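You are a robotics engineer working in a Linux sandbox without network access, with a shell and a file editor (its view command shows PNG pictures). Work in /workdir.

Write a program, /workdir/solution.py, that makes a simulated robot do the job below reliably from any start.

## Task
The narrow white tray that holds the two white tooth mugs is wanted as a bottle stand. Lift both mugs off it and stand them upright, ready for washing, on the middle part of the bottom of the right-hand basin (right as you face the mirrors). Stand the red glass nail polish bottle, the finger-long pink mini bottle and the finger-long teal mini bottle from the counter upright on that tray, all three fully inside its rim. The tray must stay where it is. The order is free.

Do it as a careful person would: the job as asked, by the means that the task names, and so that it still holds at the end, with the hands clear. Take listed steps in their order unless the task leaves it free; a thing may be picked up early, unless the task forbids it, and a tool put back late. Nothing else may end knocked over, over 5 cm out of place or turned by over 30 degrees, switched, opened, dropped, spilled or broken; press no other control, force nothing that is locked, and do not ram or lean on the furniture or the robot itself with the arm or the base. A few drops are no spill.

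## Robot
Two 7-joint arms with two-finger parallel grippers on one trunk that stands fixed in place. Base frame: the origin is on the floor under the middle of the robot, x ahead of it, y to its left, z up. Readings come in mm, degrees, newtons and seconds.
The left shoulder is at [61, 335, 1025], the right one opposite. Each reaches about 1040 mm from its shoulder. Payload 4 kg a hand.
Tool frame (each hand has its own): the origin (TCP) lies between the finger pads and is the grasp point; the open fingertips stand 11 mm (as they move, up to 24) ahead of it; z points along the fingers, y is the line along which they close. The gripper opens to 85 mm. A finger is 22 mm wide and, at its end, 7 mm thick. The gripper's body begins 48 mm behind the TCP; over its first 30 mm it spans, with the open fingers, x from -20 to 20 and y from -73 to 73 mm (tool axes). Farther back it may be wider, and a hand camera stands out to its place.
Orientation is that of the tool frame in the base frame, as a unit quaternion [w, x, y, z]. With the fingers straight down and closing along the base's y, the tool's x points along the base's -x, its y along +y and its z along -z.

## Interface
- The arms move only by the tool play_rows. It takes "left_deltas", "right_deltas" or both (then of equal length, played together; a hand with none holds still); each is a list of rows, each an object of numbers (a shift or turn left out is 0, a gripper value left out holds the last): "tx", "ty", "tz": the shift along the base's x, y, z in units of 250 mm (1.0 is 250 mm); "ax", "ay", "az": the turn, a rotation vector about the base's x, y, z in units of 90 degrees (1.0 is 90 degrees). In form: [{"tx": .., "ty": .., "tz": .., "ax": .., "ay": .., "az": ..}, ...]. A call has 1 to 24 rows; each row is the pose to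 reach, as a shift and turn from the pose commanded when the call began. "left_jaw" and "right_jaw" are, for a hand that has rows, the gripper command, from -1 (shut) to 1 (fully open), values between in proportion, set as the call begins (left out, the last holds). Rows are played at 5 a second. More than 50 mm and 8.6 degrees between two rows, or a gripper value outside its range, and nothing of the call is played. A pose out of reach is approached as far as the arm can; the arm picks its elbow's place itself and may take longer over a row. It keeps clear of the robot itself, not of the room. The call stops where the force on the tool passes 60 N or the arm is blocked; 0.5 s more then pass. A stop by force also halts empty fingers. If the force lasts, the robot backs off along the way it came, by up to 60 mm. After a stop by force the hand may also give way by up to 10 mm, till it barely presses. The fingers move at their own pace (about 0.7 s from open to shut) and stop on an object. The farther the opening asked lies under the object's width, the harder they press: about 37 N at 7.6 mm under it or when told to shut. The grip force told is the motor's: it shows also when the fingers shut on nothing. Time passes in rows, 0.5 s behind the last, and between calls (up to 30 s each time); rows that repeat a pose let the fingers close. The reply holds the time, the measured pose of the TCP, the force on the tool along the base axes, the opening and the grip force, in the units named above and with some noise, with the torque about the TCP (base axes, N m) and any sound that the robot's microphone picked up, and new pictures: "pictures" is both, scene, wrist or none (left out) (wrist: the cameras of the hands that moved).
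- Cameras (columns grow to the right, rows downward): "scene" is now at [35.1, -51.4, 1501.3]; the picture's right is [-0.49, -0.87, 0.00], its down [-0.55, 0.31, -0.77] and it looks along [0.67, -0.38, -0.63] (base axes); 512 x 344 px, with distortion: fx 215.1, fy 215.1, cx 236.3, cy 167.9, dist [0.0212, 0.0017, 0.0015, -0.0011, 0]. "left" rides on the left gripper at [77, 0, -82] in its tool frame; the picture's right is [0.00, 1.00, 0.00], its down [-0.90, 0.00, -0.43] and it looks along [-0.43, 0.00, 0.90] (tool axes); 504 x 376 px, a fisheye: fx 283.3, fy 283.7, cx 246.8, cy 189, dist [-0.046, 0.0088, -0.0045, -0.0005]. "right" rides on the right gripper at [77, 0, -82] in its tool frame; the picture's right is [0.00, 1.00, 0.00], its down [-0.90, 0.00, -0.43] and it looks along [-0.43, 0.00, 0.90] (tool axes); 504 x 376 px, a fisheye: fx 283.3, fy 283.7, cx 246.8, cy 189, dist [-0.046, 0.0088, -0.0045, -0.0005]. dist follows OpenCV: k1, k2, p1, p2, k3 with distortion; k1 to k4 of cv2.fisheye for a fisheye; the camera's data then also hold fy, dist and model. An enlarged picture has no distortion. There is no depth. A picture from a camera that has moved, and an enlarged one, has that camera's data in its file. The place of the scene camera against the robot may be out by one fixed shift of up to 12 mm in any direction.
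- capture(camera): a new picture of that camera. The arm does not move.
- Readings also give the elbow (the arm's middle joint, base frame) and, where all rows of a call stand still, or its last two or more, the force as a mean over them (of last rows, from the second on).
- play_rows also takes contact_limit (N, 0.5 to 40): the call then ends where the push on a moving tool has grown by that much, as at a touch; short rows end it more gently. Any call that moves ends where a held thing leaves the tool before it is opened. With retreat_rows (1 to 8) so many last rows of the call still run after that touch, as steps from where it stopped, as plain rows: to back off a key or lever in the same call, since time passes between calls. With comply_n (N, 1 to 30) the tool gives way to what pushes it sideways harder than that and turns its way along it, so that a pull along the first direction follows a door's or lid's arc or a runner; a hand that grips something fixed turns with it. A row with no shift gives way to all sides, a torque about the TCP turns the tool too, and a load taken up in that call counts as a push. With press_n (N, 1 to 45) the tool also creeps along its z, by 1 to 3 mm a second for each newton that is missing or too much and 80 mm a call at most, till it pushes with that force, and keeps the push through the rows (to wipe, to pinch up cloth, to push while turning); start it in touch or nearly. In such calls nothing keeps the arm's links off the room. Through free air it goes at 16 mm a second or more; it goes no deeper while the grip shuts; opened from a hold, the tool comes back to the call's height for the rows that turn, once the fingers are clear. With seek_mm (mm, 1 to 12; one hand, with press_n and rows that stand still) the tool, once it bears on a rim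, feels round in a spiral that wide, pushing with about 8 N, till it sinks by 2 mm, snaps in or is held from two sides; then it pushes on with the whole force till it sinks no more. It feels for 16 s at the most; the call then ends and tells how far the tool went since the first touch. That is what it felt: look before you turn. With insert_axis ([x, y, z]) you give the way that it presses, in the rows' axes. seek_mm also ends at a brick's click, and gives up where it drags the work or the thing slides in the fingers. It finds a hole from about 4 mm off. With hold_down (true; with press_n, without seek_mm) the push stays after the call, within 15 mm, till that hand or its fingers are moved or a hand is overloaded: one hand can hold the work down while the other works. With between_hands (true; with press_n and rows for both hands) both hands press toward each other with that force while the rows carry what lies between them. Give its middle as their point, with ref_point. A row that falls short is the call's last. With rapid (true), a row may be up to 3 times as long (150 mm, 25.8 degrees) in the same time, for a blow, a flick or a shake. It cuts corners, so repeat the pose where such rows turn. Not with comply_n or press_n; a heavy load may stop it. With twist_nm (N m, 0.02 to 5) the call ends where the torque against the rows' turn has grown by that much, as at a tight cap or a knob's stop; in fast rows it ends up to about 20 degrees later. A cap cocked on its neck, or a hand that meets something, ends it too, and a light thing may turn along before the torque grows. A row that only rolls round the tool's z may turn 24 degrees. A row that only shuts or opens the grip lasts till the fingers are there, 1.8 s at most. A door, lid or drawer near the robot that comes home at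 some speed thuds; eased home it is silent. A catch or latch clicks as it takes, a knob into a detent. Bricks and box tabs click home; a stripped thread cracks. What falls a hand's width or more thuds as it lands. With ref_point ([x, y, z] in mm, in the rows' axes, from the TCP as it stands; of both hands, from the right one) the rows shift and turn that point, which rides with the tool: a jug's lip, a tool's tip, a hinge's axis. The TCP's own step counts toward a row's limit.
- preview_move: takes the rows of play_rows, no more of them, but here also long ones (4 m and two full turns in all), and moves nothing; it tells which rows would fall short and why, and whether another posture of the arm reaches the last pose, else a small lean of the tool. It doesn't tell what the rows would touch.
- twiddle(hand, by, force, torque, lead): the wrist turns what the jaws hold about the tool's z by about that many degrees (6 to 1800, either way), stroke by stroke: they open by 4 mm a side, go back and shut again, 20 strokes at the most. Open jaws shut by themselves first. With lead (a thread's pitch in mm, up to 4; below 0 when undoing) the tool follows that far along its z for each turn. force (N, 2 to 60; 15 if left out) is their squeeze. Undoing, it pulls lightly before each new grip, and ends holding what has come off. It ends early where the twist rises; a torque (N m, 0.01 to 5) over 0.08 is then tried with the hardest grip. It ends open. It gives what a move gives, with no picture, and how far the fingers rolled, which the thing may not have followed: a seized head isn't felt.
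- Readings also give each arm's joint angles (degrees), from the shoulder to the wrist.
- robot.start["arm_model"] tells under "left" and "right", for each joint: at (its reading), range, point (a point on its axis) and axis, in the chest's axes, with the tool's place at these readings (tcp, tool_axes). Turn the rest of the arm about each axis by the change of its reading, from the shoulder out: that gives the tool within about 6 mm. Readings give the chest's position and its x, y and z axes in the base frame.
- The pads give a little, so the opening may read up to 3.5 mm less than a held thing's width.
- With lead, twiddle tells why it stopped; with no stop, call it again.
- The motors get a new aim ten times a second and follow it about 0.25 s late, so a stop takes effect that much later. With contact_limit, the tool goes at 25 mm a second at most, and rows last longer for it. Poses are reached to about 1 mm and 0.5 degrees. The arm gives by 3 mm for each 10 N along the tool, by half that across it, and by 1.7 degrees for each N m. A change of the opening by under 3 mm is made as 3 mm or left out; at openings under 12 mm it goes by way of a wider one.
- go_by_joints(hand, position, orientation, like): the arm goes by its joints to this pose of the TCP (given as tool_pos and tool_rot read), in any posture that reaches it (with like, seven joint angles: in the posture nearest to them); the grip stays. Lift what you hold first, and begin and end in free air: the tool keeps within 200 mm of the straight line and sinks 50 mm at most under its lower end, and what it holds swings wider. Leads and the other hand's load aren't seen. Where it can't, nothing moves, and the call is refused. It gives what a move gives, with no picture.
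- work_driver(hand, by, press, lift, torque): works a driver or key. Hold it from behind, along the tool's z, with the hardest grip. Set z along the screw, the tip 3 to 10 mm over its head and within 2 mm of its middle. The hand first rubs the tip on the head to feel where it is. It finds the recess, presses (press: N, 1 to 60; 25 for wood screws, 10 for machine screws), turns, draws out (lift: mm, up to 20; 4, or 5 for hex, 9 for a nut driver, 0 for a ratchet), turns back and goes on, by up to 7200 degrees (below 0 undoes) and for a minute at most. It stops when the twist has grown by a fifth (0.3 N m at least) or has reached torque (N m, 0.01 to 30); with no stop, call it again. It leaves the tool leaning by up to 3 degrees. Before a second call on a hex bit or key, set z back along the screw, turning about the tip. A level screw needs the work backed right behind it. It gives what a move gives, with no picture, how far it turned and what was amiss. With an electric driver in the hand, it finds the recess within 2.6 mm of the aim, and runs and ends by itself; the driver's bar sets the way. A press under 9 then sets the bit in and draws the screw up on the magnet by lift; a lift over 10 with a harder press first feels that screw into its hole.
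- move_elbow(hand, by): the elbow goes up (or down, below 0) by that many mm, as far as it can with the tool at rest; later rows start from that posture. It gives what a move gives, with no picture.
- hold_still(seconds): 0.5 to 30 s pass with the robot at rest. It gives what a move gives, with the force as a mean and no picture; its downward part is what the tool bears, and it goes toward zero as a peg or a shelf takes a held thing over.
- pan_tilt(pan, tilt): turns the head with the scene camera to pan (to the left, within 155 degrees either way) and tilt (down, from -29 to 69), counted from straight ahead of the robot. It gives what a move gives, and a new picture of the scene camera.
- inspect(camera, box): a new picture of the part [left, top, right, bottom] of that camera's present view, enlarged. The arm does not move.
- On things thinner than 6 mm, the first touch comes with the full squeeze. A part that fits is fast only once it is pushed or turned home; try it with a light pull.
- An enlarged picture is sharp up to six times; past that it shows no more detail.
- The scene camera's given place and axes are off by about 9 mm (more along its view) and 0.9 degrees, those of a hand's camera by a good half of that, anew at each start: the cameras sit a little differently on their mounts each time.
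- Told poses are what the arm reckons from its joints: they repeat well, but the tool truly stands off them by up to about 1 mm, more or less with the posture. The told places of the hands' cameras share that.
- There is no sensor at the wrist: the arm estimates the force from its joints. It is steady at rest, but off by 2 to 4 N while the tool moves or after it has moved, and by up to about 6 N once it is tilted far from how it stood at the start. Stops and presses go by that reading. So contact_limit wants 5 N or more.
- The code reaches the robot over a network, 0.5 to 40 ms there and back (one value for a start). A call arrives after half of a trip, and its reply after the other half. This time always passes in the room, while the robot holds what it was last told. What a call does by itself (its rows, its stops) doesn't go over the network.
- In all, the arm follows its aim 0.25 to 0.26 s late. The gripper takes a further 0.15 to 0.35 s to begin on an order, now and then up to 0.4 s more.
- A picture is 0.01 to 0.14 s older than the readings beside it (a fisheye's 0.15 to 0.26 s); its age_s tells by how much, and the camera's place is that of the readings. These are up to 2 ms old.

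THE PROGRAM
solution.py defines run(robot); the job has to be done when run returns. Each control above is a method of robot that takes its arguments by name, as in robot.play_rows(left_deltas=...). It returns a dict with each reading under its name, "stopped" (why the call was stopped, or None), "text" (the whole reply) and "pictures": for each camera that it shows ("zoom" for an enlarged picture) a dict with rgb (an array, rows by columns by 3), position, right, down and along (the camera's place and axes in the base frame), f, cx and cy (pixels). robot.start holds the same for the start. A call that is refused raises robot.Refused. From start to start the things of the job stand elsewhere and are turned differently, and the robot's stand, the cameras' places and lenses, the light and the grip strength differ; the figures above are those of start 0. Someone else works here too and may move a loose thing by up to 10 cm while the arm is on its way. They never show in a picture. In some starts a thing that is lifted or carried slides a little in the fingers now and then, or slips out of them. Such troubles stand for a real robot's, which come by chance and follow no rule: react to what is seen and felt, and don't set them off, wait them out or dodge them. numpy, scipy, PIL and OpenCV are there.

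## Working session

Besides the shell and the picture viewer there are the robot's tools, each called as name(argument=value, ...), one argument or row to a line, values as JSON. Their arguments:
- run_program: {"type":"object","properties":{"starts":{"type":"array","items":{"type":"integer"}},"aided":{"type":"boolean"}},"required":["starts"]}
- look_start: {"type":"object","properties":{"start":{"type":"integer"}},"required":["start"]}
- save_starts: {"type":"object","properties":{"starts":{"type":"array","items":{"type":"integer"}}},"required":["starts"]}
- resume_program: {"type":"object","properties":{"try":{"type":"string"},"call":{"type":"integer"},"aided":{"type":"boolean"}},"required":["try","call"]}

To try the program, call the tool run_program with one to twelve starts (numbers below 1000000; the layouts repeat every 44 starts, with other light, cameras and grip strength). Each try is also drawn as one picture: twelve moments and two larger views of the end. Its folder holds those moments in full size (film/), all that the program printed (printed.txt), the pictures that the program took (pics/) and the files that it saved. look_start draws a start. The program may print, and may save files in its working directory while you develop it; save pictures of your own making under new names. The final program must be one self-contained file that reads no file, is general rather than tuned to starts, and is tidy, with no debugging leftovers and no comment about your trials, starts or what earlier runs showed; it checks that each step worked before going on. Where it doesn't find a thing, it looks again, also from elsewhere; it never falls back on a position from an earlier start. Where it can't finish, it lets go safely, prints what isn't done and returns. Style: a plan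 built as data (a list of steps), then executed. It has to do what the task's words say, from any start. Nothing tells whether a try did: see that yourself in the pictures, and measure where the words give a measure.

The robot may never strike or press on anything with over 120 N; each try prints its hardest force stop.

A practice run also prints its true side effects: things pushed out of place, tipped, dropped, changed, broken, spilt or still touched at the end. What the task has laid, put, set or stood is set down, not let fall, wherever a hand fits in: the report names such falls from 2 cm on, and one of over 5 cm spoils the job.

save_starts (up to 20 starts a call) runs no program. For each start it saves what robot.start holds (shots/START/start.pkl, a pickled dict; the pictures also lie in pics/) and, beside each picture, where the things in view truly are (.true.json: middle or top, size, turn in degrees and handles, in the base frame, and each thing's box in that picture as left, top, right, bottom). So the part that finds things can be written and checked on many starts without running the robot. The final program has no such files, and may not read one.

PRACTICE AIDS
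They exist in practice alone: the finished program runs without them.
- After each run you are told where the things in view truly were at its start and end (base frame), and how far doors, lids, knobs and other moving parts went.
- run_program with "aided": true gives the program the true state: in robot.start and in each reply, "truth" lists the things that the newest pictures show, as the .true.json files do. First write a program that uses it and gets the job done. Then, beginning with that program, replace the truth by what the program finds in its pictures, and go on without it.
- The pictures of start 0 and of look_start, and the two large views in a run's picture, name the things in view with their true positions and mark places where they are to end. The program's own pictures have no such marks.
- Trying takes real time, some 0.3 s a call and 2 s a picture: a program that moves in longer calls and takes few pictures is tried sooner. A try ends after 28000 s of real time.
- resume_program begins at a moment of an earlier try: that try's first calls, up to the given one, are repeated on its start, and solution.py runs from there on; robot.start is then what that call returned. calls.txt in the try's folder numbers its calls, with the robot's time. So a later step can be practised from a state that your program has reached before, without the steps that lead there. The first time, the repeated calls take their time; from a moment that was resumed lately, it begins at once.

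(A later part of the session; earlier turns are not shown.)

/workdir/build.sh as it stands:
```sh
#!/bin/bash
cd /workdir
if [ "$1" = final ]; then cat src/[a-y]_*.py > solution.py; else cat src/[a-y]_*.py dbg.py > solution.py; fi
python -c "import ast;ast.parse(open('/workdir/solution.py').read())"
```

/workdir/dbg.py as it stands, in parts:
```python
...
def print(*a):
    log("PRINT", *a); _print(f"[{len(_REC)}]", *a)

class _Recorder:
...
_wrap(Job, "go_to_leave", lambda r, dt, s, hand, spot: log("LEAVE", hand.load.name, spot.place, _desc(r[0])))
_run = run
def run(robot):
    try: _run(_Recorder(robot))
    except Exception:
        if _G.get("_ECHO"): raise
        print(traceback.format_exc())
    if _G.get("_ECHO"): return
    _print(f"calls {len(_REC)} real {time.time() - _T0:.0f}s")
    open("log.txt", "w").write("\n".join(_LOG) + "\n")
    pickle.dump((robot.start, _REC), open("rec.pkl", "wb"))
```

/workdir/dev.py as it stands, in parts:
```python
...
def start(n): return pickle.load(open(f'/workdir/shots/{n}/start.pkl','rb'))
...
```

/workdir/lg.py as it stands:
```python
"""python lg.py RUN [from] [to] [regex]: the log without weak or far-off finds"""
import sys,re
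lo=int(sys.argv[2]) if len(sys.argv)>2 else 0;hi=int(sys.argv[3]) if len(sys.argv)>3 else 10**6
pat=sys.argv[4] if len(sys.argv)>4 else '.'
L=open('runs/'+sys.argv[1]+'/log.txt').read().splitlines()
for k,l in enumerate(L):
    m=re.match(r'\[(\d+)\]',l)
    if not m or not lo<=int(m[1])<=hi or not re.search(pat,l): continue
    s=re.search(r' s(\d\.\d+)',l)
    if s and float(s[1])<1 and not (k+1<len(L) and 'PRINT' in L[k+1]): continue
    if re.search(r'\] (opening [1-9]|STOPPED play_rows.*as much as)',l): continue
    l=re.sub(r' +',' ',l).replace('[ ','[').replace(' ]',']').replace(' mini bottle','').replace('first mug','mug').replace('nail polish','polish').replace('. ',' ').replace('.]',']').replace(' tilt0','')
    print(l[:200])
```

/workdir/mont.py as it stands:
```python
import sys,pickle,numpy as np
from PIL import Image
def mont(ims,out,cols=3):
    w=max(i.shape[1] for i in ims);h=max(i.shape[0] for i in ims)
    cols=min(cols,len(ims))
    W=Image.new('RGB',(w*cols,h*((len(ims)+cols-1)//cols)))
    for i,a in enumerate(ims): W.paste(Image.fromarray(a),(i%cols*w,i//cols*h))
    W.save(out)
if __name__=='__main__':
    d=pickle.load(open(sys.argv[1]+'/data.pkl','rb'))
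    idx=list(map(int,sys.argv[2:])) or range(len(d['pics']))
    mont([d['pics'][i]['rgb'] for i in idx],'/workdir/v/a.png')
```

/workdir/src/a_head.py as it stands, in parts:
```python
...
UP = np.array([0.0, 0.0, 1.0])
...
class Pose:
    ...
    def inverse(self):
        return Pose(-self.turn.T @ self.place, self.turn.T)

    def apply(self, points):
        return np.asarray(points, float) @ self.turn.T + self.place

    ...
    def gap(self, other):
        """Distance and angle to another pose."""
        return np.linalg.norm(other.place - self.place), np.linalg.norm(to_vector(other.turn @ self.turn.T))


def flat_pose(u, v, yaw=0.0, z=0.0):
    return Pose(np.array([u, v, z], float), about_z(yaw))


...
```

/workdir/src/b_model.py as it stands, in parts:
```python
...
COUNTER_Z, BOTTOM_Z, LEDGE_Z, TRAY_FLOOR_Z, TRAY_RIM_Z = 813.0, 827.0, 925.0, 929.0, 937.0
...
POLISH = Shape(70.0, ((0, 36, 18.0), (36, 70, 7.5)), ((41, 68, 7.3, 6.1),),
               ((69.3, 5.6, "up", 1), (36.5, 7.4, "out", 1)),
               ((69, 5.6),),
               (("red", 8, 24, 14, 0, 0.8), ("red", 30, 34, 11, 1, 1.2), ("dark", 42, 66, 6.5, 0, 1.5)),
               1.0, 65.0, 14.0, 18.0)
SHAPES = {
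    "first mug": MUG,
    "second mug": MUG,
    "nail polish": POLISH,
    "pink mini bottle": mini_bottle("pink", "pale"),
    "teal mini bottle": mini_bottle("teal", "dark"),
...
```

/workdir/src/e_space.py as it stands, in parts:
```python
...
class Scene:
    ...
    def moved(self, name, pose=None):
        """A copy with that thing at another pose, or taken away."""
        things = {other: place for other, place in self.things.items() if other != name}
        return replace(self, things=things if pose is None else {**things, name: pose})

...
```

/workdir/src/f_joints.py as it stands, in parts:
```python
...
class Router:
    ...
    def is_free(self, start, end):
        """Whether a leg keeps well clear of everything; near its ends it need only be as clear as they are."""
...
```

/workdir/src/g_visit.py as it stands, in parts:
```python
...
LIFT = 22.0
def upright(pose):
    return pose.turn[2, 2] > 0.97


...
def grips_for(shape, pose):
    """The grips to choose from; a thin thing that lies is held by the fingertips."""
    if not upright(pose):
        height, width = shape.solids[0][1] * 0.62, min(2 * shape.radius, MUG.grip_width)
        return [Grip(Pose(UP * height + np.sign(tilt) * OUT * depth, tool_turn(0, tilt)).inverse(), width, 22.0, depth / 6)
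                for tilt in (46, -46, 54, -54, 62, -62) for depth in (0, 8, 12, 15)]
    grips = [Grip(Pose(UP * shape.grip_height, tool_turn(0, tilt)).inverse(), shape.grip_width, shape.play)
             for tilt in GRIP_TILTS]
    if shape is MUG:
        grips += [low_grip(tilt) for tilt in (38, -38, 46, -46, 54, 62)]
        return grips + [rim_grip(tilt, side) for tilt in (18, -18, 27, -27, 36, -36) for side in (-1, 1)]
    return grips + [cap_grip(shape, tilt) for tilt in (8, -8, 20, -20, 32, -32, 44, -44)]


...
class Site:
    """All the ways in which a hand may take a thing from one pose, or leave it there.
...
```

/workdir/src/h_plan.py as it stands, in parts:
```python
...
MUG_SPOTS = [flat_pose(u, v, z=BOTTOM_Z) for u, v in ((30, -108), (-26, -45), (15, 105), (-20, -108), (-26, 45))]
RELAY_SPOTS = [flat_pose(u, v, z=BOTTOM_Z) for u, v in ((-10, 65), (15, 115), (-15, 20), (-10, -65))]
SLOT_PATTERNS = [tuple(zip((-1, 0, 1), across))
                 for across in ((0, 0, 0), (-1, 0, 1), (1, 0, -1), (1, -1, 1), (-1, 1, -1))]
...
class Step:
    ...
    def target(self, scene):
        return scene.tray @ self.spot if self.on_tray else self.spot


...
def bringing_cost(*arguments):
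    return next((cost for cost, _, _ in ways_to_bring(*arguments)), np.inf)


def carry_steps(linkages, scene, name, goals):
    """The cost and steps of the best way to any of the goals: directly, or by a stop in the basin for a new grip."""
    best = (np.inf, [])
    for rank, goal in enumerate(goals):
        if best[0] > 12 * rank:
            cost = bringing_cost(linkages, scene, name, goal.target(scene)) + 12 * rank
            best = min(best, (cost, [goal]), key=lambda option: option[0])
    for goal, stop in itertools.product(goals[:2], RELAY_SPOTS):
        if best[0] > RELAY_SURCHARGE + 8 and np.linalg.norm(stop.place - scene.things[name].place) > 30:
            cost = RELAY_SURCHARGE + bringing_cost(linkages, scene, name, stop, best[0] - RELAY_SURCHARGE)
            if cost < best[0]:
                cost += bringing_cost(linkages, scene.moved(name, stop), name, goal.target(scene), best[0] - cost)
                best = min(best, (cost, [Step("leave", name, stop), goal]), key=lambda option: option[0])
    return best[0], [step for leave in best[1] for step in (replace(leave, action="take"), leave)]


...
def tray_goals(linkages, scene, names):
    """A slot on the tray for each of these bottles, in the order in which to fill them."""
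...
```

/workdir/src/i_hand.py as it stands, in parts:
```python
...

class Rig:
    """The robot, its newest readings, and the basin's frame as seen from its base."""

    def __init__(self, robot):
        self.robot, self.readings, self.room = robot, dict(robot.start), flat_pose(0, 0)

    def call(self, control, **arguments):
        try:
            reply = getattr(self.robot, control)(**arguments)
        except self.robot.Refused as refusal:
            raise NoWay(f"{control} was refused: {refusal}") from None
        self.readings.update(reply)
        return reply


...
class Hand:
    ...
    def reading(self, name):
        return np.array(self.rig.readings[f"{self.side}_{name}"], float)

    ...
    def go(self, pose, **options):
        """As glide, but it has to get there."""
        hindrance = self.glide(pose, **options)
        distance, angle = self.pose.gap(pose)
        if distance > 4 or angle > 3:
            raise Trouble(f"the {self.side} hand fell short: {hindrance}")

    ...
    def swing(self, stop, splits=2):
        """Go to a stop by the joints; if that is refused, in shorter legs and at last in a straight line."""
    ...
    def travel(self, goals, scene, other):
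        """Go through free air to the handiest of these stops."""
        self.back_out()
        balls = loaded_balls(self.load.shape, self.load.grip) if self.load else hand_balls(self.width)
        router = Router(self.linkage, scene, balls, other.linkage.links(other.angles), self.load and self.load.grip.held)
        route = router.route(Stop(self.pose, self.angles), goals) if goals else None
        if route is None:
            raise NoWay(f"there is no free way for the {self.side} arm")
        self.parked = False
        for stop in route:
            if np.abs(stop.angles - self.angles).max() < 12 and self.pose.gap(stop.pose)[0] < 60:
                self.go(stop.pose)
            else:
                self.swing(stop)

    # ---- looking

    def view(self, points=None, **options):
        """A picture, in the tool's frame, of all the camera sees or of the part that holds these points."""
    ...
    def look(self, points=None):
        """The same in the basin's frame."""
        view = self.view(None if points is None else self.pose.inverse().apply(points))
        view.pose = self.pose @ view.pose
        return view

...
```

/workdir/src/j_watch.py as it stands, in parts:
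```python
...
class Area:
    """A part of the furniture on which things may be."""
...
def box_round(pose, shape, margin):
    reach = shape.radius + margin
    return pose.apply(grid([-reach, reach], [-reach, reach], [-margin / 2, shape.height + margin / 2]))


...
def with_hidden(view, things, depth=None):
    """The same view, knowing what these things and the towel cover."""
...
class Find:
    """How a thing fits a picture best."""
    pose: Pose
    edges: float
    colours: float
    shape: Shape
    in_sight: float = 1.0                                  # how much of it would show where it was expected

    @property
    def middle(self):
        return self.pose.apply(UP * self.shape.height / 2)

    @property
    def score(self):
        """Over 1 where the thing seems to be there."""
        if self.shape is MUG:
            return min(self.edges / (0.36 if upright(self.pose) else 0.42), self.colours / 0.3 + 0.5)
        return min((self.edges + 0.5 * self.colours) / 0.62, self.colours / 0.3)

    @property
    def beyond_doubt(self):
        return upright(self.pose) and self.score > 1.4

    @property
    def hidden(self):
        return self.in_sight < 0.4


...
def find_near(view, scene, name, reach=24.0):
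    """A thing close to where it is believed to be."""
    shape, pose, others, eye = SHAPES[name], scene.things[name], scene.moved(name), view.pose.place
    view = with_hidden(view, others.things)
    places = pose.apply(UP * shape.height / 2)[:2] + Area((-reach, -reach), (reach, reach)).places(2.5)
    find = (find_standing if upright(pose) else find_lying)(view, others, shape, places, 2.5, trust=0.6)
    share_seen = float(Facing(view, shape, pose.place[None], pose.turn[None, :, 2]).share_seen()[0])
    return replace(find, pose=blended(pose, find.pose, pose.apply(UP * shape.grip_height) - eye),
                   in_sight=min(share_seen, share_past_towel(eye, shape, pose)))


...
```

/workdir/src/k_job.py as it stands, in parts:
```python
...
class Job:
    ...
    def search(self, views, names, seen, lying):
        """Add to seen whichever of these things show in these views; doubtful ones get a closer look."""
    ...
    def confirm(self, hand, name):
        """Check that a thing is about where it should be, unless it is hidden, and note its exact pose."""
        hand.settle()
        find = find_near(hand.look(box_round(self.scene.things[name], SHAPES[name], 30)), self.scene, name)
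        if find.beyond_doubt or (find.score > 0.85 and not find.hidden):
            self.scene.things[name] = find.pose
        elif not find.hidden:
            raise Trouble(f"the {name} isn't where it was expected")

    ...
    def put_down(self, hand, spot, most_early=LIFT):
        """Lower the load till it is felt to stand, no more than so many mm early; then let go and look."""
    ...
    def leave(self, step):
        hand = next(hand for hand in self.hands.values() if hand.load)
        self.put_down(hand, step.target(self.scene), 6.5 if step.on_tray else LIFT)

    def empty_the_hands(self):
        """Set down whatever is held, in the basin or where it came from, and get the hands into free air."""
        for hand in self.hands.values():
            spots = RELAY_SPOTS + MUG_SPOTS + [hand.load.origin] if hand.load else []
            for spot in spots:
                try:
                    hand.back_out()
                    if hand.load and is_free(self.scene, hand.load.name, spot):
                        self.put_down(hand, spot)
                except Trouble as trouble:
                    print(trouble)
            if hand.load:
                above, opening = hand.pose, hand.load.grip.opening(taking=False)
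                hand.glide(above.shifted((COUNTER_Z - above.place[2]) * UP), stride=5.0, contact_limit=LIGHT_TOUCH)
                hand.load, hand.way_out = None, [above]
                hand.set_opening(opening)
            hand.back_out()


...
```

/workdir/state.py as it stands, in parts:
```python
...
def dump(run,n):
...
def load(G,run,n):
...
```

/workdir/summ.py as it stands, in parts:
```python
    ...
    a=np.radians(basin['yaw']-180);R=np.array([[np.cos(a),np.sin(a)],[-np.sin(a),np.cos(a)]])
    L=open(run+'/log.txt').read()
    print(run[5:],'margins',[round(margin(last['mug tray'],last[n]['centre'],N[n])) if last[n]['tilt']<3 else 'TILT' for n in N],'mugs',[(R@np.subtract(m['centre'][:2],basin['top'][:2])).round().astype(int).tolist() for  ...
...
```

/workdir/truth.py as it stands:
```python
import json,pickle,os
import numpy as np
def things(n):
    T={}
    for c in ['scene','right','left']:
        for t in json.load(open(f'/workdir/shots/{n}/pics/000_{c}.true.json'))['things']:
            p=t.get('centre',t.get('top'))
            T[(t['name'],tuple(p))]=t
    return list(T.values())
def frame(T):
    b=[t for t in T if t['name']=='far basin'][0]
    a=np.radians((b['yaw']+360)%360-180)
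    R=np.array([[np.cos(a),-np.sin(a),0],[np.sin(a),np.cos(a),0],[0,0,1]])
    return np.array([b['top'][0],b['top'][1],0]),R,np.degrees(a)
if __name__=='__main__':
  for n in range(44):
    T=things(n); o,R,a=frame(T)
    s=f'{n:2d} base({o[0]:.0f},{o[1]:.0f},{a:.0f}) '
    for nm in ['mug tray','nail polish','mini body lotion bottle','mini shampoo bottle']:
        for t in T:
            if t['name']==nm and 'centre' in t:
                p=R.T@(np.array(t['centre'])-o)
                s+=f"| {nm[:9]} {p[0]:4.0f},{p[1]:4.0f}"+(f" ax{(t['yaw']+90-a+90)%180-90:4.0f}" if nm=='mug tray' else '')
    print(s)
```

View /workdir/v/a.png

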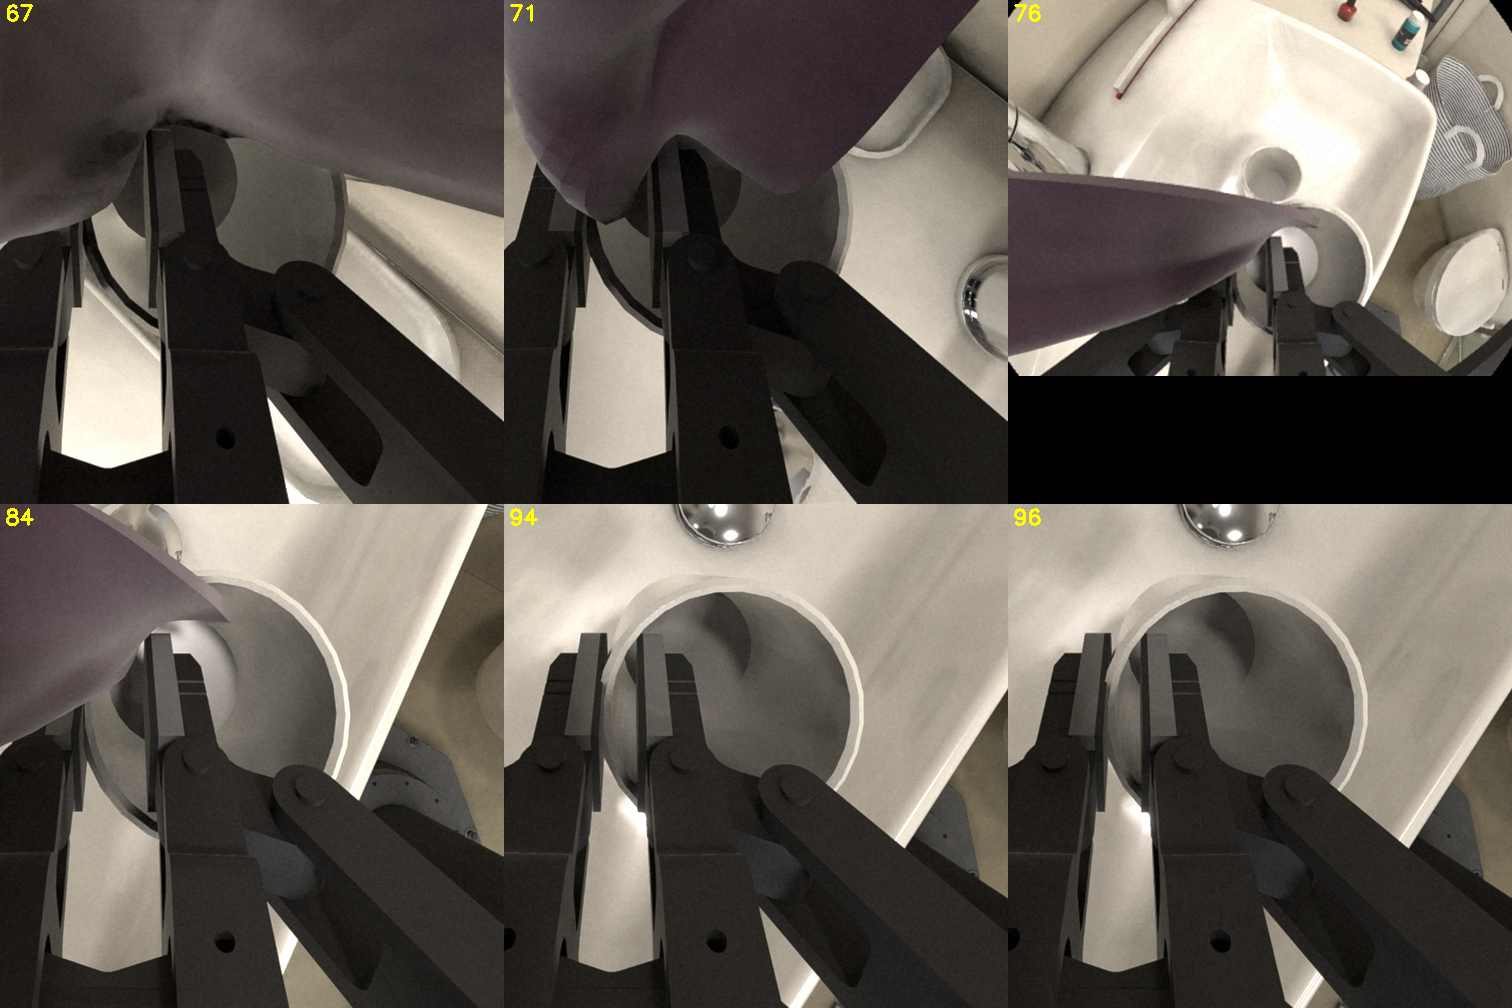

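```bash
cd /workdir && export OMP_NUM_THREADS=1 OPENBLAS_NUM_THREADS=1 && python lg.py 021_start29 165 200; echo; python lg.py 021_start33 118 150; echo; python lg.py 021_start24 150 260 | cut -c1-190
```

```text
[168] held pink n308 shift [-2.2 0 2] swivel -0.6 q0 0.60 w29.2 TRUE shift [-2.8 0.9 1.7] tilt 1 (est 0.1)
[168] LEAVE pink [211.2 138.1 929] right sur0 t38o h42 c11.4 at[211.3 138.3 983.7] empty[-44, -40, 26, -134, -40, 46] loaded[0, 0, 22, -122, 26, 72]
[171] glide stopped in row 12 (right [0.2 -0.5 7] F [0.5 -1.5 0.8] [0 53 -30 51 7 45 27]
[176] stand pink [210.4 137.2 929] e0.62 c0.91 s1.73 ERR [-1.8 0.3 0]
[180] stand polish [217.1 186.5 929] e0.60 c0.89 s1.69 ERR [1.1 2.5 0]
[180] stand pink [214.1 139 929] e0.62 c0.97 s1.79 ERR [1.9 2.1 0]
[180] tray [204.9 141.6 929] 62.91 0.63 ERR [-0.2 -0.3 0] yaw 0.7
[180] route right 0.3s [[-46.0, -334.0, 1076.0], [-20.0, -150.0, 1050.0], [19.0, 110.0, 1058.0]]
[180] route right 3.1s None
[182] TAKE teal right sur9 t8o h90 c20.6 at[76.2 -307.9 914.5] empty[0, -9, 64, -90, -9, 84] loaded[0, 0, 22, -122, -26, 72]
[185] stand teal [72.1 -306.6 813] e0.41 c0.24 s0.79 ERR [0 -0 0]
[185] PRINT the teal isn't where it was expected
[193] stand mug [33 -105.1 827] e0.69 c0.90 s1.91 ERR [3.7 2.7 0.5]
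[193] stand mug [-22 -41.1 827] e0.83 c0.93 s2.31 ERR [3 1.9 0.5]
[193] stand polish [220.3 189.4 929] e0.69 c0.89 s1.84 ERR [4.3 5.4 0]
[193] in sight 1.00 score 1.84 blended ERR [-0.2 3.8 0]
[193] stand pink [218.9 142.1 929] e0.64 c0.98 s1.82 ERR [6.7 5.1 0]
[193] in sight 1.00 score 1.82 blended ERR [1.1 3.6 0]
[199] stand teal [68.6 -310.1 813] e0.64 c0.96 s1.81 ERR [-3.5 -3.5 0]
[199] stand teal [68.6 -310.2 813] e0.65 c0.98 s1.84 ERR [-3.5 -3.5 0]

[120] stand polish [191.3 207.8 929] e0.74 c0.92 s1.94 ERR [-3.8 -3.7 0]
[124] stand polish [193.8 211.7 929] e0.61 c0.93 s1.74 ERR [-1.2 0.2 0]
[124] tray [184.7 210 929] 82.35 0.61 ERR [-1.8 -0.2 0] yaw 0.0
[124] route left 2.3s None
[126] TAKE pink left sur0 t0u h-90 c14.9 at[33.9 -314.3 868] empty[0, 0, 65, -90, 0, 85] loaded[0, 0, 22, -122, -26, 72]
[128] in sight 0.00 score 0.11 blended ERR [-22.9 -4.1 0]
[130] stand pink [30.6 -314.3 813] e0.33 c0.25 s0.73 ERR [-0 -0.1 0]
[130] PRINT the pink isn't where it was expected
[138] stand mug [27.9 -109.2 827] e0.76 c0.93 s2.12 ERR [-1.6 -0.9 0.5]
[138] stand mug [-28.4 -47 827] e0.78 c0.92 s2.18 ERR [-1.9 -1.5 0.5]
[138] stand polish [189.8 207.1 929] e0.70 c0.93 s1.88 ERR [-5.2 -4.3 0]
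[144] stand pink [34.1 -313.8 813] e0.74 c0.74 s1.79 ERR [3.5 0.4 0]
[144] stand teal [47.8 -481.3 813] e0.67 c0.83 s1.76 ERR [4.3 -0.8 0]
[144] in sight 1.00 score 1.76 blended ERR [4.2 -0.9 0]
[144] stand teal [47.5 -481.1 813] e0.69 c0.83 s1.79 ERR [4 -0.6 0]
[144] in sight 1.00 score 1.79 blended ERR [4 -0.7 0]
[148] stand polish [194 211.8 929] e0.60 c0.93 s1.72 ERR [-1.1 0.3 0]
[148] tray [184.6 210 929] 81.66 0.59 ERR [-2 -0.2 0] yaw -0.7
[148] SURVEY 28s {'first ': [29.0, -109.0, 827.0, 0], 'second': [-27.0, -46.0, 827.0, 0], 'nail p': [197.0, 214.0, 929.0, 0], 'pink m': [34.0, -314.0, 813.0, 0], 'teal m': [48.0, -481.0, 813.0, 0]}
[148] PLAN 4s [('pink m', -10.0, 65.0), ('pink m', 46.0, 10.0), ('teal m', -46.0, 10.0)]

[153] stand pink [247.9 120.7 929] e0.66 c0.99 s1.86 ERR [1.1 -1.2 0]
[153] tray [210 153.3 929] -52.10 0.71 ERR [-0.9 -0.7 0] yaw 0.1
[155] TAKE polish right sur9 t44o h60 c18.4 at[91.6 -321.5 886.7] empty[-23, -39, 47, -45, -78, 94] loaded[0, 0, 22, -59, -102, 63]
[157] stand teal [-46.3 -326 813] e0.64 c0.73 s1.61 ERR [0.4 1.2 0]
[159] stand polish [98.5 -307.5 813] e0.57 c0.84 s1.59 ERR [1.1 1.1 0]
[162] stand polish [98.2 -307.2 813] e0.56 c0.87 s1.60 ERR [0.9 1.4 0]
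[164] opening 0.00 -> 13.90 F [0.2 -1.3 1.5] [89.9 -321.9 886.4]
[166] imprint 284 TRUE shift [-1.3 -0 -1.3] tilt 0
[168] STOPPED play_rows stopped in row 5 (right hand): the held thing left the tool; the commanded pose is now the measured one
[169] PRINT the polish has slipped out of the fingers
[178] stand mug [12.2 104.7 827] e0.74 c0.93 s2.05 ERR [-3.5 1.1 0.5]
[178] stand mug [25.7 -105.4 827] e0.73 c0.93 s2.03 ERR [-3.4 2 0.5]
[178] stand pink [240.6 122.6 929] e0.63 c0.94 s1.78 ERR [-6.2 0.7 0]
[178] stand pink [240.9 122.6 929] e0.65 c0.95 s1.81 ERR [-5.9 0.8 0]
[184] stand teal [-45.8 -326.6 813] e0.74 c0.90 s1.92 ERR [0.9 0.6 0]
[197] lie polish [38.4 -406.9 827] e0.73 c0.89 s1.90 ERR [2.3 2.2 0] tilt88
[200] lie polish [37.7 -408.4 827] e0.65 c0.93 s1.80 ERR [1.5 0.8 0] tilt88
[204] stand pink [247.9 121.3 929] e0.66 c0.99 s1.87 ERR [1.1 -0.6 0]
[204] tray [210 153.8 929] -51.94 0.71 ERR [-0.9 -0.2 0] yaw 0.3
[204] SURVEY 43s {'first ': [13.0, 105.0, 827.0, 0], 'second': [27.0, -106.0, 827.0, 0], 'pink m': [247.0, 121.0, 929.0, 0], 'teal m': [-46.0, -326.0, 813.0, 0], 'nail p': [38.0, -408.0, 827
[204] PLAN 4s [('teal m', 0.0, -10.0)]
[207] stand pink [248.6 120.9 929] e0.66 c0.99 s1.86 ERR [1.8 -1 0]
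[207] tray [212.4 151.1 929] -52.33 0.73 ERR [1.5 -2.9 0] yaw -0.1
[209] TAKE teal right sur9 t44o h80 c5.8 at[-48.5 -342.9 908.4] empty[-8, -44, 47, -98, -44, 67] loaded[0, 0, 60, 0, 0, 130]
[211] lie polish [41.1 -401.6 827] e0.47 c0.82 s1.41 ERR [5.5 7.1 0] tilt88
[211] in sight 0.24 score 1.41 blended ERR [5.5 7.1 0] tilt88
[213] stand teal [-46.1 -326.3 813] e0.61 c0.76 s1.60 ERR [0.5 0.9 0]
[216] stand teal [-46.4 -326.5 813] e0.57 c0.61 s1.41 ERR [0.2 0.7 0]
[218] opening 0.00 -> 23.20 F [0.2 -0.4 1.3] [-48.8 -342.9 908.7]
[220] imprint 361 TRUE shift [-0.7 -0.5 -0.7] tilt 1
[224] held teal n361 shift [0 0 0] swivel 0.0 q0 0.96 w23.2 TRUE shift [-0.8 -0.2 -0.9] tilt 1 (est 0.3)
[228] held teal n361 shift [0 0 0] swivel 0.0 q0 0.91 w23.2 TRUE shift [-0.5 0.3 -1.2] tilt 1 (est 0.1)
[229] stand pink [247.4 122 929] e0.71 c0.96 s1.92 ERR [0.6 0.1 0]
[233] held teal n361 shift [0.4 0 0.1] swivel 1.0 q0 0.91 w23.2 TRUE shift [-0.5 0.2 -1.1] tilt 1 (est 0.8)
[233] LEAVE teal [202.6 147.6 929] right sur9 t44o h27 c6.4 at[187.2 140 1024.6] empty[-40, -20, 47, -130, -20, 67] loaded[0, 0, 22, -122, 26, 72]
[236] glide stopped in row 12 (right [0.1 0.1 7] F [0.7 -1.9 1.3] [4 59 -53 46 54 48 -16]
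[241] stand teal [201.3 146.4 929] e0.61 c0.75 s1.59 ERR [0.4 -0.7 0]
[249] stand mug [13.2 105 827] e0.74 c0.93 s2.07 ERR [-2.5 1.4 0.5]
[249] stand mug [26.2 -105.2 827] e0.72 c0.93 s2.00 ERR [-2.8 2.2 0.5]
[249] stand pink [243.6 122.7 929] e0.63 c0.81 s1.67 ERR [-3.2 0.8 0]
[249] stand teal [198.3 147.3 929] e0.60 c0.95 s1.74 ERR [-2.6 0.3 0]
[255] lie polish [38.5 -407.6 827] e0.71 c0.92 s1.89 ERR [2.5 1.4 0] tilt88
[259] stand pink [247.9 120.8 929] e0.58 c0.82 s1.60 ERR [1 -1 0]
[259] stand teal [202.1 145.8 929] e0.70 c0.92 s1.87 ERR [1.2 -1.2 0]
[259] tray [212.1 151.1 929] -52.54 0.70 ERR [1.2 -2.8 0] yaw -0.4
[259] SURVEY 27s {'first ': [13.0, 105.0, 827.0, 0], 'second': [27.0, -106.0, 827.0, 0], 'pink m': [245.0, 124.0, 929.0, 0], 'teal m': [200.0, 148.0, 929.0, 0], 'nail p': [38.0, -408.0, 827.
[259] PLAN 1s []
```

```bash
cd /workdir && grep -H "in sight 0\.[0-3]" runs/0[12]*/log.txt | sed 's/runs\///; s/\/log.txt//' | python -c "
import sys,re
for l in sys.stdin:
    m=re.search(r'score (\S+)',l)
    if m and float(m.group(1))>0.8: print(l.strip()[:130])
" | tail -30
```

```text
019_start20:[197]    in sight 0.24 score 0.84
019_start20:[218]    in sight 0.36 score 1.26
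020_start13:[20]    in sight 0.31 score 1.23
020_start13:[25]    in sight 0.19 score 1.02
020_start13:[192]    in sight 0.27 score 1.18
020_start13:[254]    in sight 0.30 score 1.51
020_start13:[288]    in sight 0.21 score 1.06
020_start13:[291]    in sight 0.24 score 1.09
020_start13:[335]    in sight 0.18 score 0.91
020_start22:[163]    in sight 0.31 score 1.09
020_start22:[258]    in sight 0.21 score 1.21
020_start23:[72]    in sight 0.36 score 1.25
020_start25:[12]    in sight 0.16 score 1.01
020_start25:[77]    in sight 0.15 score 0.83
020_start27:[192]    in sight 0.39 score 1.19
020_start27:[233]    in sight 0.32 score 0.89
020_start28:[12]    in sight 0.15 score 0.90
020_start28:[27]    in sight 0.26 score 1.05
021_start24:[24]    in sight 0.00 score 1.69 blended ERR [ 0.8 -0.  -0.5] tilt0
021_start24:[211]    in sight 0.24 score 1.41 blended ERR [5.5 7.1 0. ] tilt88
021_start29:[227]    in sight 0.23 score 0.81 blended ERR [2.7 5.  0. ] tilt0
021_start30:[55]    in sight 0.00 score 1.27 blended ERR [-0.3 -0.8 -0.5] tilt0
021_start31:[12]    in sight 0.34 score 1.34 blended ERR [ 1.   0.5 -0.5] tilt0
021_start32:[60]    in sight 0.00 score 1.19 blended ERR [ 0.5 -0.8 -0.5] tilt0
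021_start32:[63]    in sight 0.00 score 0.93 blended ERR [ 0.5 -0.5 -0.5] tilt0
021_start32:[156]    in sight 0.08 score 1.79 blended ERR [-0.8 -0.9  0. ] tilt0
021_start32:[160]    in sight 0.25 score 1.81 blended ERR [-1.4 -1.1  0. ] tilt0
021_start32:[198]    in sight 0.17 score 1.79 blended ERR [-0.4 -1.2  0. ] tilt0
021_start32:[219]    in sight 0.00 score 1.58 blended ERR [ 0.1 -0.9  0. ] tilt0
021_start32:[242]    in sight 0.17 score 1.78 blended ERR [-1.  -1.7  0. ] tilt0
```

```bash
cd /workdir && export OMP_NUM_THREADS=1 OPENBLAS_NUM_THREADS=1 && python lg.py 021_start24 259 360 | cut -c1-190; cat > t1.py <<'E'
from dev import *
import state,time
J=state.load(globals(),'021_start24',260)
sc=J.scene;name='nail polish';p=sc.things[name];print(p.place,p.turn[:,2])
grips=grips_for(POLISH,p)
src=Site(J.linkages,sc,name,p,grips,True)
print('source',[(round(g.surcharge,1),round(float(src.bounds[:,i].min()),1)) for i,g in enumerate(grips)])
for stop in RELAY_SPOTS:
    t=Site(J.linkages,sc,name,stop,grips,False)
    print(stop.place,is_free(sc,name,stop),[round(float(t.bounds[:,i].min()),1) for i,g in enumerate(grips)])
    print(bringing_cost(J.linkages,sc,name,stop))
print(tray_goals(J.linkages,sc,[name]))
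E
python t1.py
```

```text
[259] stand pink [247.9 120.8 929] e0.58 c0.82 s1.60 ERR [1 -1 0]
[259] stand teal [202.1 145.8 929] e0.70 c0.92 s1.87 ERR [1.2 -1.2 0]
[259] tray [212.1 151.1 929] -52.54 0.70 ERR [1.2 -2.8 0] yaw -0.4
[259] SURVEY 27s {'first ': [13.0, 105.0, 827.0, 0], 'second': [27.0, -106.0, 827.0, 0], 'pink m': [245.0, 124.0, 929.0, 0], 'teal m': [200.0, 148.0, 929.0, 0], 'nail p': [38.0, -408.0, 827.
[259] PLAN 1s []
[263] lie polish [36.9 -406.7 827] e0.65 c0.93 s1.81 ERR [0.5 2.6 0] tilt88
[263] PLAN 1s []
[266] lie polish [35.4 -407.3 827] e0.65 c0.90 s1.78 ERR [-0.7 1.8 0] tilt88
[266] PLAN 1s [('nail p', -10.0, -65.0), ('nail p', -43.0, -7.0)]
[270] stand pink [248.1 120.6 929] e0.59 c0.81 s1.61 ERR [1.3 -1.3 0]
[270] stand teal [202 145.5 929] e0.69 c0.92 s1.85 ERR [1.2 -1.6 0]
[270] tray [212.1 150.7 929] -52.60 0.69 ERR [1.2 -3.2 0] yaw -0.4
[272] TAKE polish right sur2 t44u h49 c5.2 at[20.7 -424.1 842] empty[-30, -34, 47, -60, -68, 94] loaded[0, 0, 60, 0, 0, 130]
[275] lie polish [37.1 -407.5 827] e0.67 c0.89 s1.80 ERR [0.4 2.2 0] tilt88
[278] lie polish [36.8 -406.5 827] e0.69 c0.90 s1.84 ERR [0.6 2.7 0] tilt88
[280] opening 0.00 -> 27.10 F [-0.8 -1 0.5] [22.2 -423.2 842]
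[282] imprint 312 TRUE shift [1.8 0.3 -1.6] tilt 88
[286] held polish n312 shift [0 0 0] swivel 0.0 q0 0.66 w27.1 TRUE shift [1.6 0 -1.8] tilt 88 (est 89.8)
[290] held polish n312 shift [0.2 0 0.1] swivel -3.2 q0 0.44 w27.1 TRUE shift [2.9 -0.2 -1.4] tilt 0 (est 3.1)
[291] stand mug [28.2 -107.9 827] e0.67 c0.90 s1.87 ERR [-0.8 -0.5 0.5]
[295] held polish n312 shift [0.2 0 0.2] swivel -3.1 q0 0.44 w27.1 TRUE shift [2.6 0.3 -1] tilt 3 (est 0.4)
[295] LEAVE polish [-10 -65 827] right sur2 t46o h-70 c18.5 at[-15.1 -51 849.2] empty[-8, 22, 61, -8, 22, 141] loaded[0, 0, 60, -22, 61, 123]
[298] glide stopped in row 12 (right [0.3 0.2 8.6] F [-2.7 0.6 -3] [25 60 -18 69 63 83 -133]
[301] glide it was held back by 7 mm [-9.5 8.3 4.2] F [-3.6 -0.5 -2.9] [28 55 -19 66 60 90 -129]
[304] stand polish [-8.8 -67.2 827] e0.54 c0.86 s1.57 ERR [-0 -0.9 1]
[307] TAKE polish left sur9 t44o h-70 c8.8 at[-14.8 -51 900.7] empty[-15, 42, 47, -31, 85, 94] loaded[0, 0, 60, -21, 59, 125]
[309] stand mug [29.6 -108.1 827] e0.68 c0.90 s1.89 ERR [0.5 -0.7 0.5]
[311] stand polish [-8.2 -67.2 827] e0.53 c0.82 s1.52 ERR [0.6 -0.9 1]
[314] stand polish [-8.1 -66.6 827] e0.52 c0.82 s1.50 ERR [0.7 -0.3 1]
[316] opening 0.00 -> 13.90 F [2.3 2.1 3.6] [-14.2 -51.6 900.5]
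[318] imprint 355 TRUE shift [-1.2 -0 0.3] tilt 0
[322] held polish n355 shift [0.6 0 -0.2] swivel -3.1 q0 0.24 w13.7 TRUE shift [-1 -0.6 1.4] tilt 3 (est 3.0)
[325] held polish n355 shift [1.5 0 -0.2] swivel -1.8 q0 0.24 w13.7 TRUE shift [-0.8 -0.6 0.6] tilt 1 (est 1.3)
[326] stand pink [248.4 121.7 929] e0.56 c0.76 s1.52 ERR [1.6 -0.1 0]
[326] stand teal [203.3 146.4 929] e0.56 c0.79 s1.54 ERR [2.5 -0.6 0]
[330] held polish n355 shift [1.3 0 -0.1] swivel -2.0 q0 0.26 w13.7 TRUE shift [-0.8 -0.6 1.3] tilt 1 (est 0.5)
[330] LEAVE polish [179.1 183.8 929] left sur9 t47o h-23 c8.3 at[162.2 191.2 1001] empty[-44, 19, 44, -87, 38, 89] loaded[0, 0, 95, -90, 0, 105]
[333] glide stopped in row 12 (left h [0.2 -0.3 9.6] F [2.1 1 3.5] [7 49 -30 63 40 29 -23]
[338] stand polish [179.7 183.4 929] e0.58 c0.83 s1.60 ERR [0.7 -0.7 0]
[346] stand mug [17.3 105.1 827] e0.78 c0.93 s2.16 ERR [1.6 1.5 0.5]
[346] stand mug [30.3 -106 827] e0.77 c0.93 s2.14 ERR [1.3 1.4 0.5]
[346] stand polish [182.5 185.9 929] e0.74 c0.87 s1.89 ERR [3.5 1.9 0]
[346] stand pink [252.5 123.4 929] e0.71 c0.85 s1.82 ERR [5.7 1.5 0]
[346] stand teal [205.8 148.1 929] e0.64 c0.96 s1.80 ERR [5 1.1 0]
[349] stand polish [179.9 183.8 929] e0.67 c0.80 s1.73 ERR [0.9 -0.3 0]
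[349] stand pink [248.5 121.6 929] e0.62 c0.81 s1.65 ERR [1.7 -0.3 0]
[349] stand teal [202.7 146.3 929] e0.66 c0.88 s1.76 ERR [1.8 -0.8 0]
[349] tray [210.7 154.4 929] -52.20 0.65 ERR [-0.2 0.5 0] yaw -0.0
[349] SURVEY 11s {'first ': [16.0, 105.0, 827.0, 0], 'second': [29.0, -106.0, 827.0, 0], 'nail p': [180.0, 183.0, 929.0, 0], 'pink m': [248.0, 121.0, 929.0, 0], 'teal m': [202.0, 145.0, 929.
[349] PLAN 0s []
[351] PRINT Everything is in place.
[  38.5 -407.6  827. ] [-0.7 -0.8  0. ]
source [(0.0, inf), (1.3, inf), (2.0, 9.6), (2.5, 6.6), (0.0, inf), (1.3, inf), (2.0, 9.6), (2.5, 6.6), (0.0, inf), (1.3, inf), (2.0, 10.9), (2.5, 7.4), (0.0, inf), (1.3, inf), (2.0, 10.9), (2.5, 7.4), (0.0, inf), (1.3, inf), (2.0, 11.8), (2.5, 7.9), (0.0, inf), (1.3, inf), (2.0, 11.8), (2.5, 7.9)]
[-10.  65. 827.] False [inf, inf, inf, inf, inf, inf, inf, inf, inf, inf, inf, inf, inf, inf, inf, inf, inf, inf, inf, inf, inf, inf, inf, inf]
inf
[ 15. 115. 827.] False [inf, inf, inf, inf, inf, inf, inf, inf, inf, inf, inf, inf, inf, inf, inf, inf, inf, inf, inf, inf, inf, inf, inf, inf]
inf
[-15.  20. 827.] True [inf, inf, inf, inf, inf, inf, inf, inf, inf, inf, inf, inf, inf, inf, inf, inf, inf, inf, inf, inf, inf, inf, inf, inf]
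inf
[-10. -65. 827.] True [inf, inf, inf, inf, inf, inf, inf, inf, inf, inf, inf, inf, inf, inf, inf, inf, inf, inf, inf, inf, inf, inf, inf, inf]
inf
[Step(action='leave', name='nail polish', spot=Pose(place=array([-43.,  -7.,   0.]), turn=array([[ 1., -0.,  0.],
       [ 0.,  1.,  0.],
       [ 0.,  0.,  1.]])), on_tray=True)]
```

```bash
cd /workdir && grep -H "left the tool" runs/*/log.txt | cut -c1-140; grep -H "PRINT" runs/0[12]*/log.txt | grep -v "Everything" | sed 's/runs\///; s/\/log.txt//' | awk -F'PRINT' '{print $1 substr($2,1,70)}' | grep -v "^01[0-5]" | head -60; cat replay.py
```

```text
runs/017_start10/log.txt:[30] STOPPED play_rows stopped in row 6 (left hand): the held thing left the tool; the commanded pose is now the me
runs/021_start24/log.txt:[168] STOPPED play_rows stopped in row 5 (right hand): the held thing left the tool; the commanded pose is now the 
016_start4:[30]  the first mug isn't where it was expected
016_start4:[250]  the teal mini bottle isn't where it was expected
016_start5:[91]  the pink mini bottle isn't where it was expected
016_start6:[105]  the pink mini bottle can't be set down there as it is held
016_start6:[107]  the pink mini bottle can't be set down there as it is held
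016_start6:[109]  the pink mini bottle can't be set down there as it is held
017_start10:[31]  the first mug has slipped out of the fingers
017_start10:[110]  Not in place: first mug, nail polish, pink mini bottle, teal mini bot
017_start11:[175]  the right hand fell short: it was held back by 9 mm
017_start13:[35]  the right arm was stopped on its way: stopped (right hand): the force
017_start13:[71]  the first mug isn't where it was expected
017_start13:[90]  the first mug isn't where it was expected
017_start13:[310]  Not in place: pink mini bottle
017_start14:[156]  the teal mini bottle met something 10 mm above its place
017_start14:[161]  the teal mini bottle can't be set down there as it is held
017_start14:[181]  the teal mini bottle isn't where it was expected
017_start9:[185]  Not in place: nail polish
018_start10:[80]  the second mug isn't where it was expected
018_start10:[327]  the teal mini bottle isn't where it was expected
018_start13:[45]  the second mug can't be got at
018_start13:[87]  the second mug can't be got at
018_start13:[128]  the second mug can't be got at
018_start13:[170]  the second mug can't be got at
018_start13:[191]  no hand can bring the second mug to its place
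018_start13:[233]  the second mug can't be got at
018_start13:[254]  no hand can bring the second mug to its place
018_start13:[297]  the second mug can't be got at
018_start13:[339]  the second mug can't be got at
018_start13:[360]  no hand can bring the second mug to its place
018_start13:[403]  the second mug can't be got at
018_start13:[445]  the second mug can't be got at
018_start13:[447]  Not in place: first mug, second mug, nail polish, pink mini bottle, t
019_start13:[17]  Not in place: first mug, second mug, nail polish, pink mini bottle, t
020_start13:[77]  the first mug can't be got at
020_start13:[101]  the first mug isn't where it was expected
020_start13:[254]  the teal mini bottle can't be set down there as it is held
020_start22:[152]  the nail polish can't be set down there as it is held
020_start22:[154]  the nail polish can't be set down there as it is held
020_start22:[156]  the nail polish can't be set down there as it is held
020_start24:[213]  Not in place: nail polish
020_start26:[60]  the second mug isn't where it was expected
021_start24:[169]  the nail polish has slipped out of the fingers
021_start29:[185]  the teal mini bottle isn't where it was expected
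021_start32:[78]  the left hand fell short: stopped in row 2 (left hand): the force on 
021_start32:[86]  the left hand fell short: stopped in row 3 (left hand): the force on 
021_start32:[92]  the left hand fell short: it was held back by 7 mm
021_start32:[94]  the second mug can't be set down there as it is held
021_start32:[96]  the second mug can't be set down there as it is held
021_start32:[98]  the second mug can't be set down there as it is held
021_start32:[100]  the second mug can't be set down there as it is held
021_start32:[102]  the second mug can't be set down there as it is held
021_start33:[130]  the pink mini bottle isn't where it was expected
"""python replay.py RUN LAST : re-run the run's own solution on its recorded replies; keeps drawn finds in finds.pkl"""
import sys,pickle,os
import numpy as np,cv2
class End(BaseException): pass
class Fake:
    class Refused(Exception): pass
    def __init__(s,run,last):
        s.start,s.rec=pickle.load(open(run+'/rec.pkl','rb'));s.i=0;s.last=min(last,len(s.rec))
    def __getattr__(s,name):
        def f(**k):
            if s.i>=s.last: raise End()
            n,a,r=s.rec[s.i];s.i+=1
            if n!=name: print('DIVERGED at',s.i,n,name);raise End()
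            if isinstance(r,str): raise s.Refused(r)
            return r
        return f
def replay(run,last=10**6,src=None,echo=False):
    import types
    m=types.ModuleType('sol');sys.modules['sol']=m;G=m.__dict__
    exec(compile(open(src or run+'/solution.py').read(),'sol','exec'),G);G['_ECHO']=True
    if not echo: G['_print']=lambda *a:None
    try: G['run'](Fake(run,last))
    except End: pass
    return G
if __name__=='__main__':
    run=sys.argv[1];G=replay(run,int(sys.argv[2]) if len(sys.argv)>2 else 10**6)
    out=[]
    for i,tag,pic,pose,free,f,truth,room in G['_DRAW']:
        d=dict(i=i,tag=tag,pic=pic,pose=(pose.place,pose.turn),free=free,truth=truth,room=(room.place,room.turn))
        if tag=='held': d.update(name=tag,points=f[0],fit=(f[1].place,f[1].turn))
        elif hasattr(f,'shape'): d.update(name=G['_name'](f.shape),fit=(f.pose.place,f.pose.turn),e=f.edges,c=f.colours)
        else: d.update(name=tag,fit=(f.place,f.turn))
        out.append(d)
    pickle.dump(out,open(run+'/finds.pkl','wb'));print(len(out),'finds')
```

```bash
cd /workdir && export OMP_NUM_THREADS=1 OPENBLAS_NUM_THREADS=1 && cp -r src src_old5 && cat > ed.py <<'E'
def sub(p,old,new):
    p='src/'+p+'.py' if '/' not in p and not p.endswith('.py') else p
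    s=open(p).read(); assert s.count(old)==1,(p,s.count(old),old[:60]); open(p,'w').write(s.replace(old,new))
E
python - <<'E'
from ed import sub
sub('j_watch','''    """A thing close to where it is believed to be."""
    shape, pose, others, eye = SHAPES[name], scene.things[name], scene.moved(name), view.pose.place
    view = with_hidden(view, others.things)
    places = pose.apply(UP * shape.height / 2)[:2] + Area((-reach, -reach), (reach, reach)).places(2.5)
    find = (find_standing if upright(pose) else find_lying)(view, others, shape, places, 2.5, trust=0.6)
''','''    """A thing close to where it is believed to be; a fit some way off has to be clearly the better one."""
    shape, pose, others, eye = SHAPES[name], scene.things[name], scene.moved(name), view.pose.place
    view = with_hidden(view, others.things)

    def within(limit):
        places = pose.apply(UP * shape.height / 2)[:2] + Area((-limit, -limit), (limit, limit)).places(2.5)
        return (find_standing if upright(pose) else find_lying)(view, others, shape, places, 2.5, trust=0.6)

    find = within(reach)
    if find.pose.gap(pose)[0] > 10 and (close := within(6.0)).edges > find.edges - 0.15:
        find = close
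''')
sub('k_job','''        find = find_near(hand.look(box_round(self.scene.things[name], SHAPES[name], 30)), self.scene, name)
        if find.beyond_doubt or (find.score > 0.85 and not find.hidden):
''','''        known = self.scene.things[name]
        find = find_near(hand.look(box_round(known, SHAPES[name], 30)), self.scene, name)
        if find.score > (1.1 if find.hidden else 0.7 if find.pose.gap(known)[0] < 4 else 0.9):
''')
sub('i_hand','''class Rig:
''','''class Snagged(Trouble):
    """Something has been gripped along with the load."""


class Rig:
''')
sub('i_hand','''        for stop in route:
            if np.abs(stop.angles - self.angles).max() < 12 and self.pose.gap(stop.pose)[0] < 60:
                self.go(stop.pose)
            else:
                self.swing(stop)
''','''        for stop in route:
            pull = self.force
            if np.abs(stop.angles - self.angles).max() < 12 and self.pose.gap(stop.pose)[0] < 60:
                self.go(stop.pose)
            else:
                self.swing(stop)
            if self.load and self.force > max(12, pull + 3):
                raise Snagged(f"something holds the {self.load.name} back")
''')
sub('i_hand','''    @property
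    def linkage(self):
''','''    @property
    def force(self):
        return float(np.linalg.norm(self.reading("ft_force")))

    @property
    def linkage(self):
''')
sub('k_job','''        hand = next(hand for hand in self.hands.values() if hand.load)
        self.put_down(hand, step.target(self.scene), 6.5 if step.on_tray else LIFT)
''','''        hand = next(hand for hand in self.hands.values() if hand.load)
        try:
            self.put_down(hand, step.target(self.scene), 6.5 if step.on_tray else LIFT)
        except Snagged:
            origin, tool = hand.load.origin, hand.load.origin @ hand.load.grip.held.inverse()
            self.put_down(hand, origin)
            self.scene.failures.append(tool)
            raise
''')
sub('h_plan','''RELAY_SPOTS = [flat_pose(u, v, z=BOTTOM_Z) for u, v in ((-10, 65), (15, 115), (-15, 20), (-10, -65))]
''','''RELAY_SPOTS = ([flat_pose(u, v, z=BOTTOM_Z) for u, v in ((-10, 65), (15, 115), (-15, 20), (-10, -65))]
               + [flat_pose(u, v, z=COUNTER_Z) for u, v in ((0, -430), (50, -520))])
''')
sub('h_plan','directly, or by a stop in the basin for a new grip.','directly, or by a stop for a new grip.')
sub('g_visit','for tilt in (46, -46, 54, -54, 62, -62) for depth','for tilt in (38, -38, 46, -46, 54, -54, 62, -62) for depth')
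sub('k_job','Set down whatever is held, in the basin or where it came from,','Set down whatever is held, on a free spot or where it came from,')
sub('dbg.py','''_run = run
def run(robot):
''','''_run = run
def _resumed(robot):
    if all(c in robot.start.get("pictures", {}) for c in ("left", "right", "scene")): return
    s = dict(robot.play_rows(left_deltas=[{}] * 5, right_deltas=[{}] * 5, left_jaw=1, right_jaw=1)); s.update(robot.hold_still(seconds=1))
    s["pictures"] = {c: robot.capture(camera=c)["pictures"][c] for c in ("left", "right", "scene")}
    old = pickle.load(open("/workdir/shots/%d/start.pkl" % _RESUME_START, "rb")) if False else None
    robot.start = {**robot.start, **s}
def run(robot):
''')
E
python - <<'E'
import pickle
s,rec=pickle.load(open('/workdir/runs/017_start10/rec.pkl','rb'))
print(s.keys());print(rec[30][0],rec[30][2].keys())
E
sed -n 25,36p runs/017_start10/calls.txt | cut -c1-150
```

```text
dict_keys(['stopped', 'text', 'clock', 'left_tool_pos', 'left_tool_rot', 'left_ft_force', 'left_torque', 'left_gripper_width', 'left_gripper_force', 'left_joint angles', 'left_elbow', 'right_tool_pos', 'right_tool_rot', 'right_ft_force', 'right_torque', 'right_gripper_width', 'right_gripper_force', 'right_joint angles', 'right_elbow', 'chest position', 'chest axes', 'head pan, tilt', 'truth', 'pictures', 'arm_model'])
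hold_still dict_keys(['stopped', 'text', 'clock', 'left_tool_pos', 'left_tool_rot', 'left_ft_force', 'left_mean force', 'left_torque', 'left_gripper_width', 'left_gripper_force', 'left_joint angles', 'left_elbow', 'right_tool_pos', 'right_tool_rot', 'right_ft_force', 'right_mean force', 'right_torque', 'right_gripper_width', 'right_gripper_force', 'right_joint angles', 'right_elbow', 'chest position', 'chest axes', 'head pan, tilt', 'truth', 'pictures'])
25 58.8 s play_rows
26 60.5 s play_rows
27 61.5 s hold_still
28 61.5 s inspect
29 62.6 s play_rows
30 64.3 s play_rows
31 65.8 s hold_still
32 66.5 s play_rows
33 74.0 s go_by_joints
34 76.1 s play_rows
35 77.1 s hold_still
36 77.1 s inspect
```

```bash
cd /workdir && export OMP_NUM_THREADS=1 OPENBLAS_NUM_THREADS=1 && python - <<'E'
from ed import sub
sub('dbg.py','''    old = pickle.load(open("/workdir/shots/%d/start.pkl" % _RESUME_START, "rb")) if False else None
    robot.start = {**robot.start, **s}
def run(robot):
    try: _run(_Recorder(robot))
''','''    return {**robot.start, **s}
def run(robot):
    recorder = _Recorder(robot); recorder.start = _resumed(robot) or robot.start
    try: _run(recorder)
''')
sub('dbg.py','pickle.dump((robot.start, _REC)','pickle.dump((recorder.start, _REC)')
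sub('dbg.py','''s = dict(robot.play_rows(left_deltas=[{}] * 5, right_deltas=[{}] * 5, left_jaw=1, right_jaw=1))''','''s = dict(robot.play_rows(left_deltas=[{"tz": 0.0}] * 5, right_deltas=[{"tz": 0.0}] * 5, left_jaw=1, right_jaw=1))''')
E
./build.sh && python -c "import solution"
```

```text
(no output)
```

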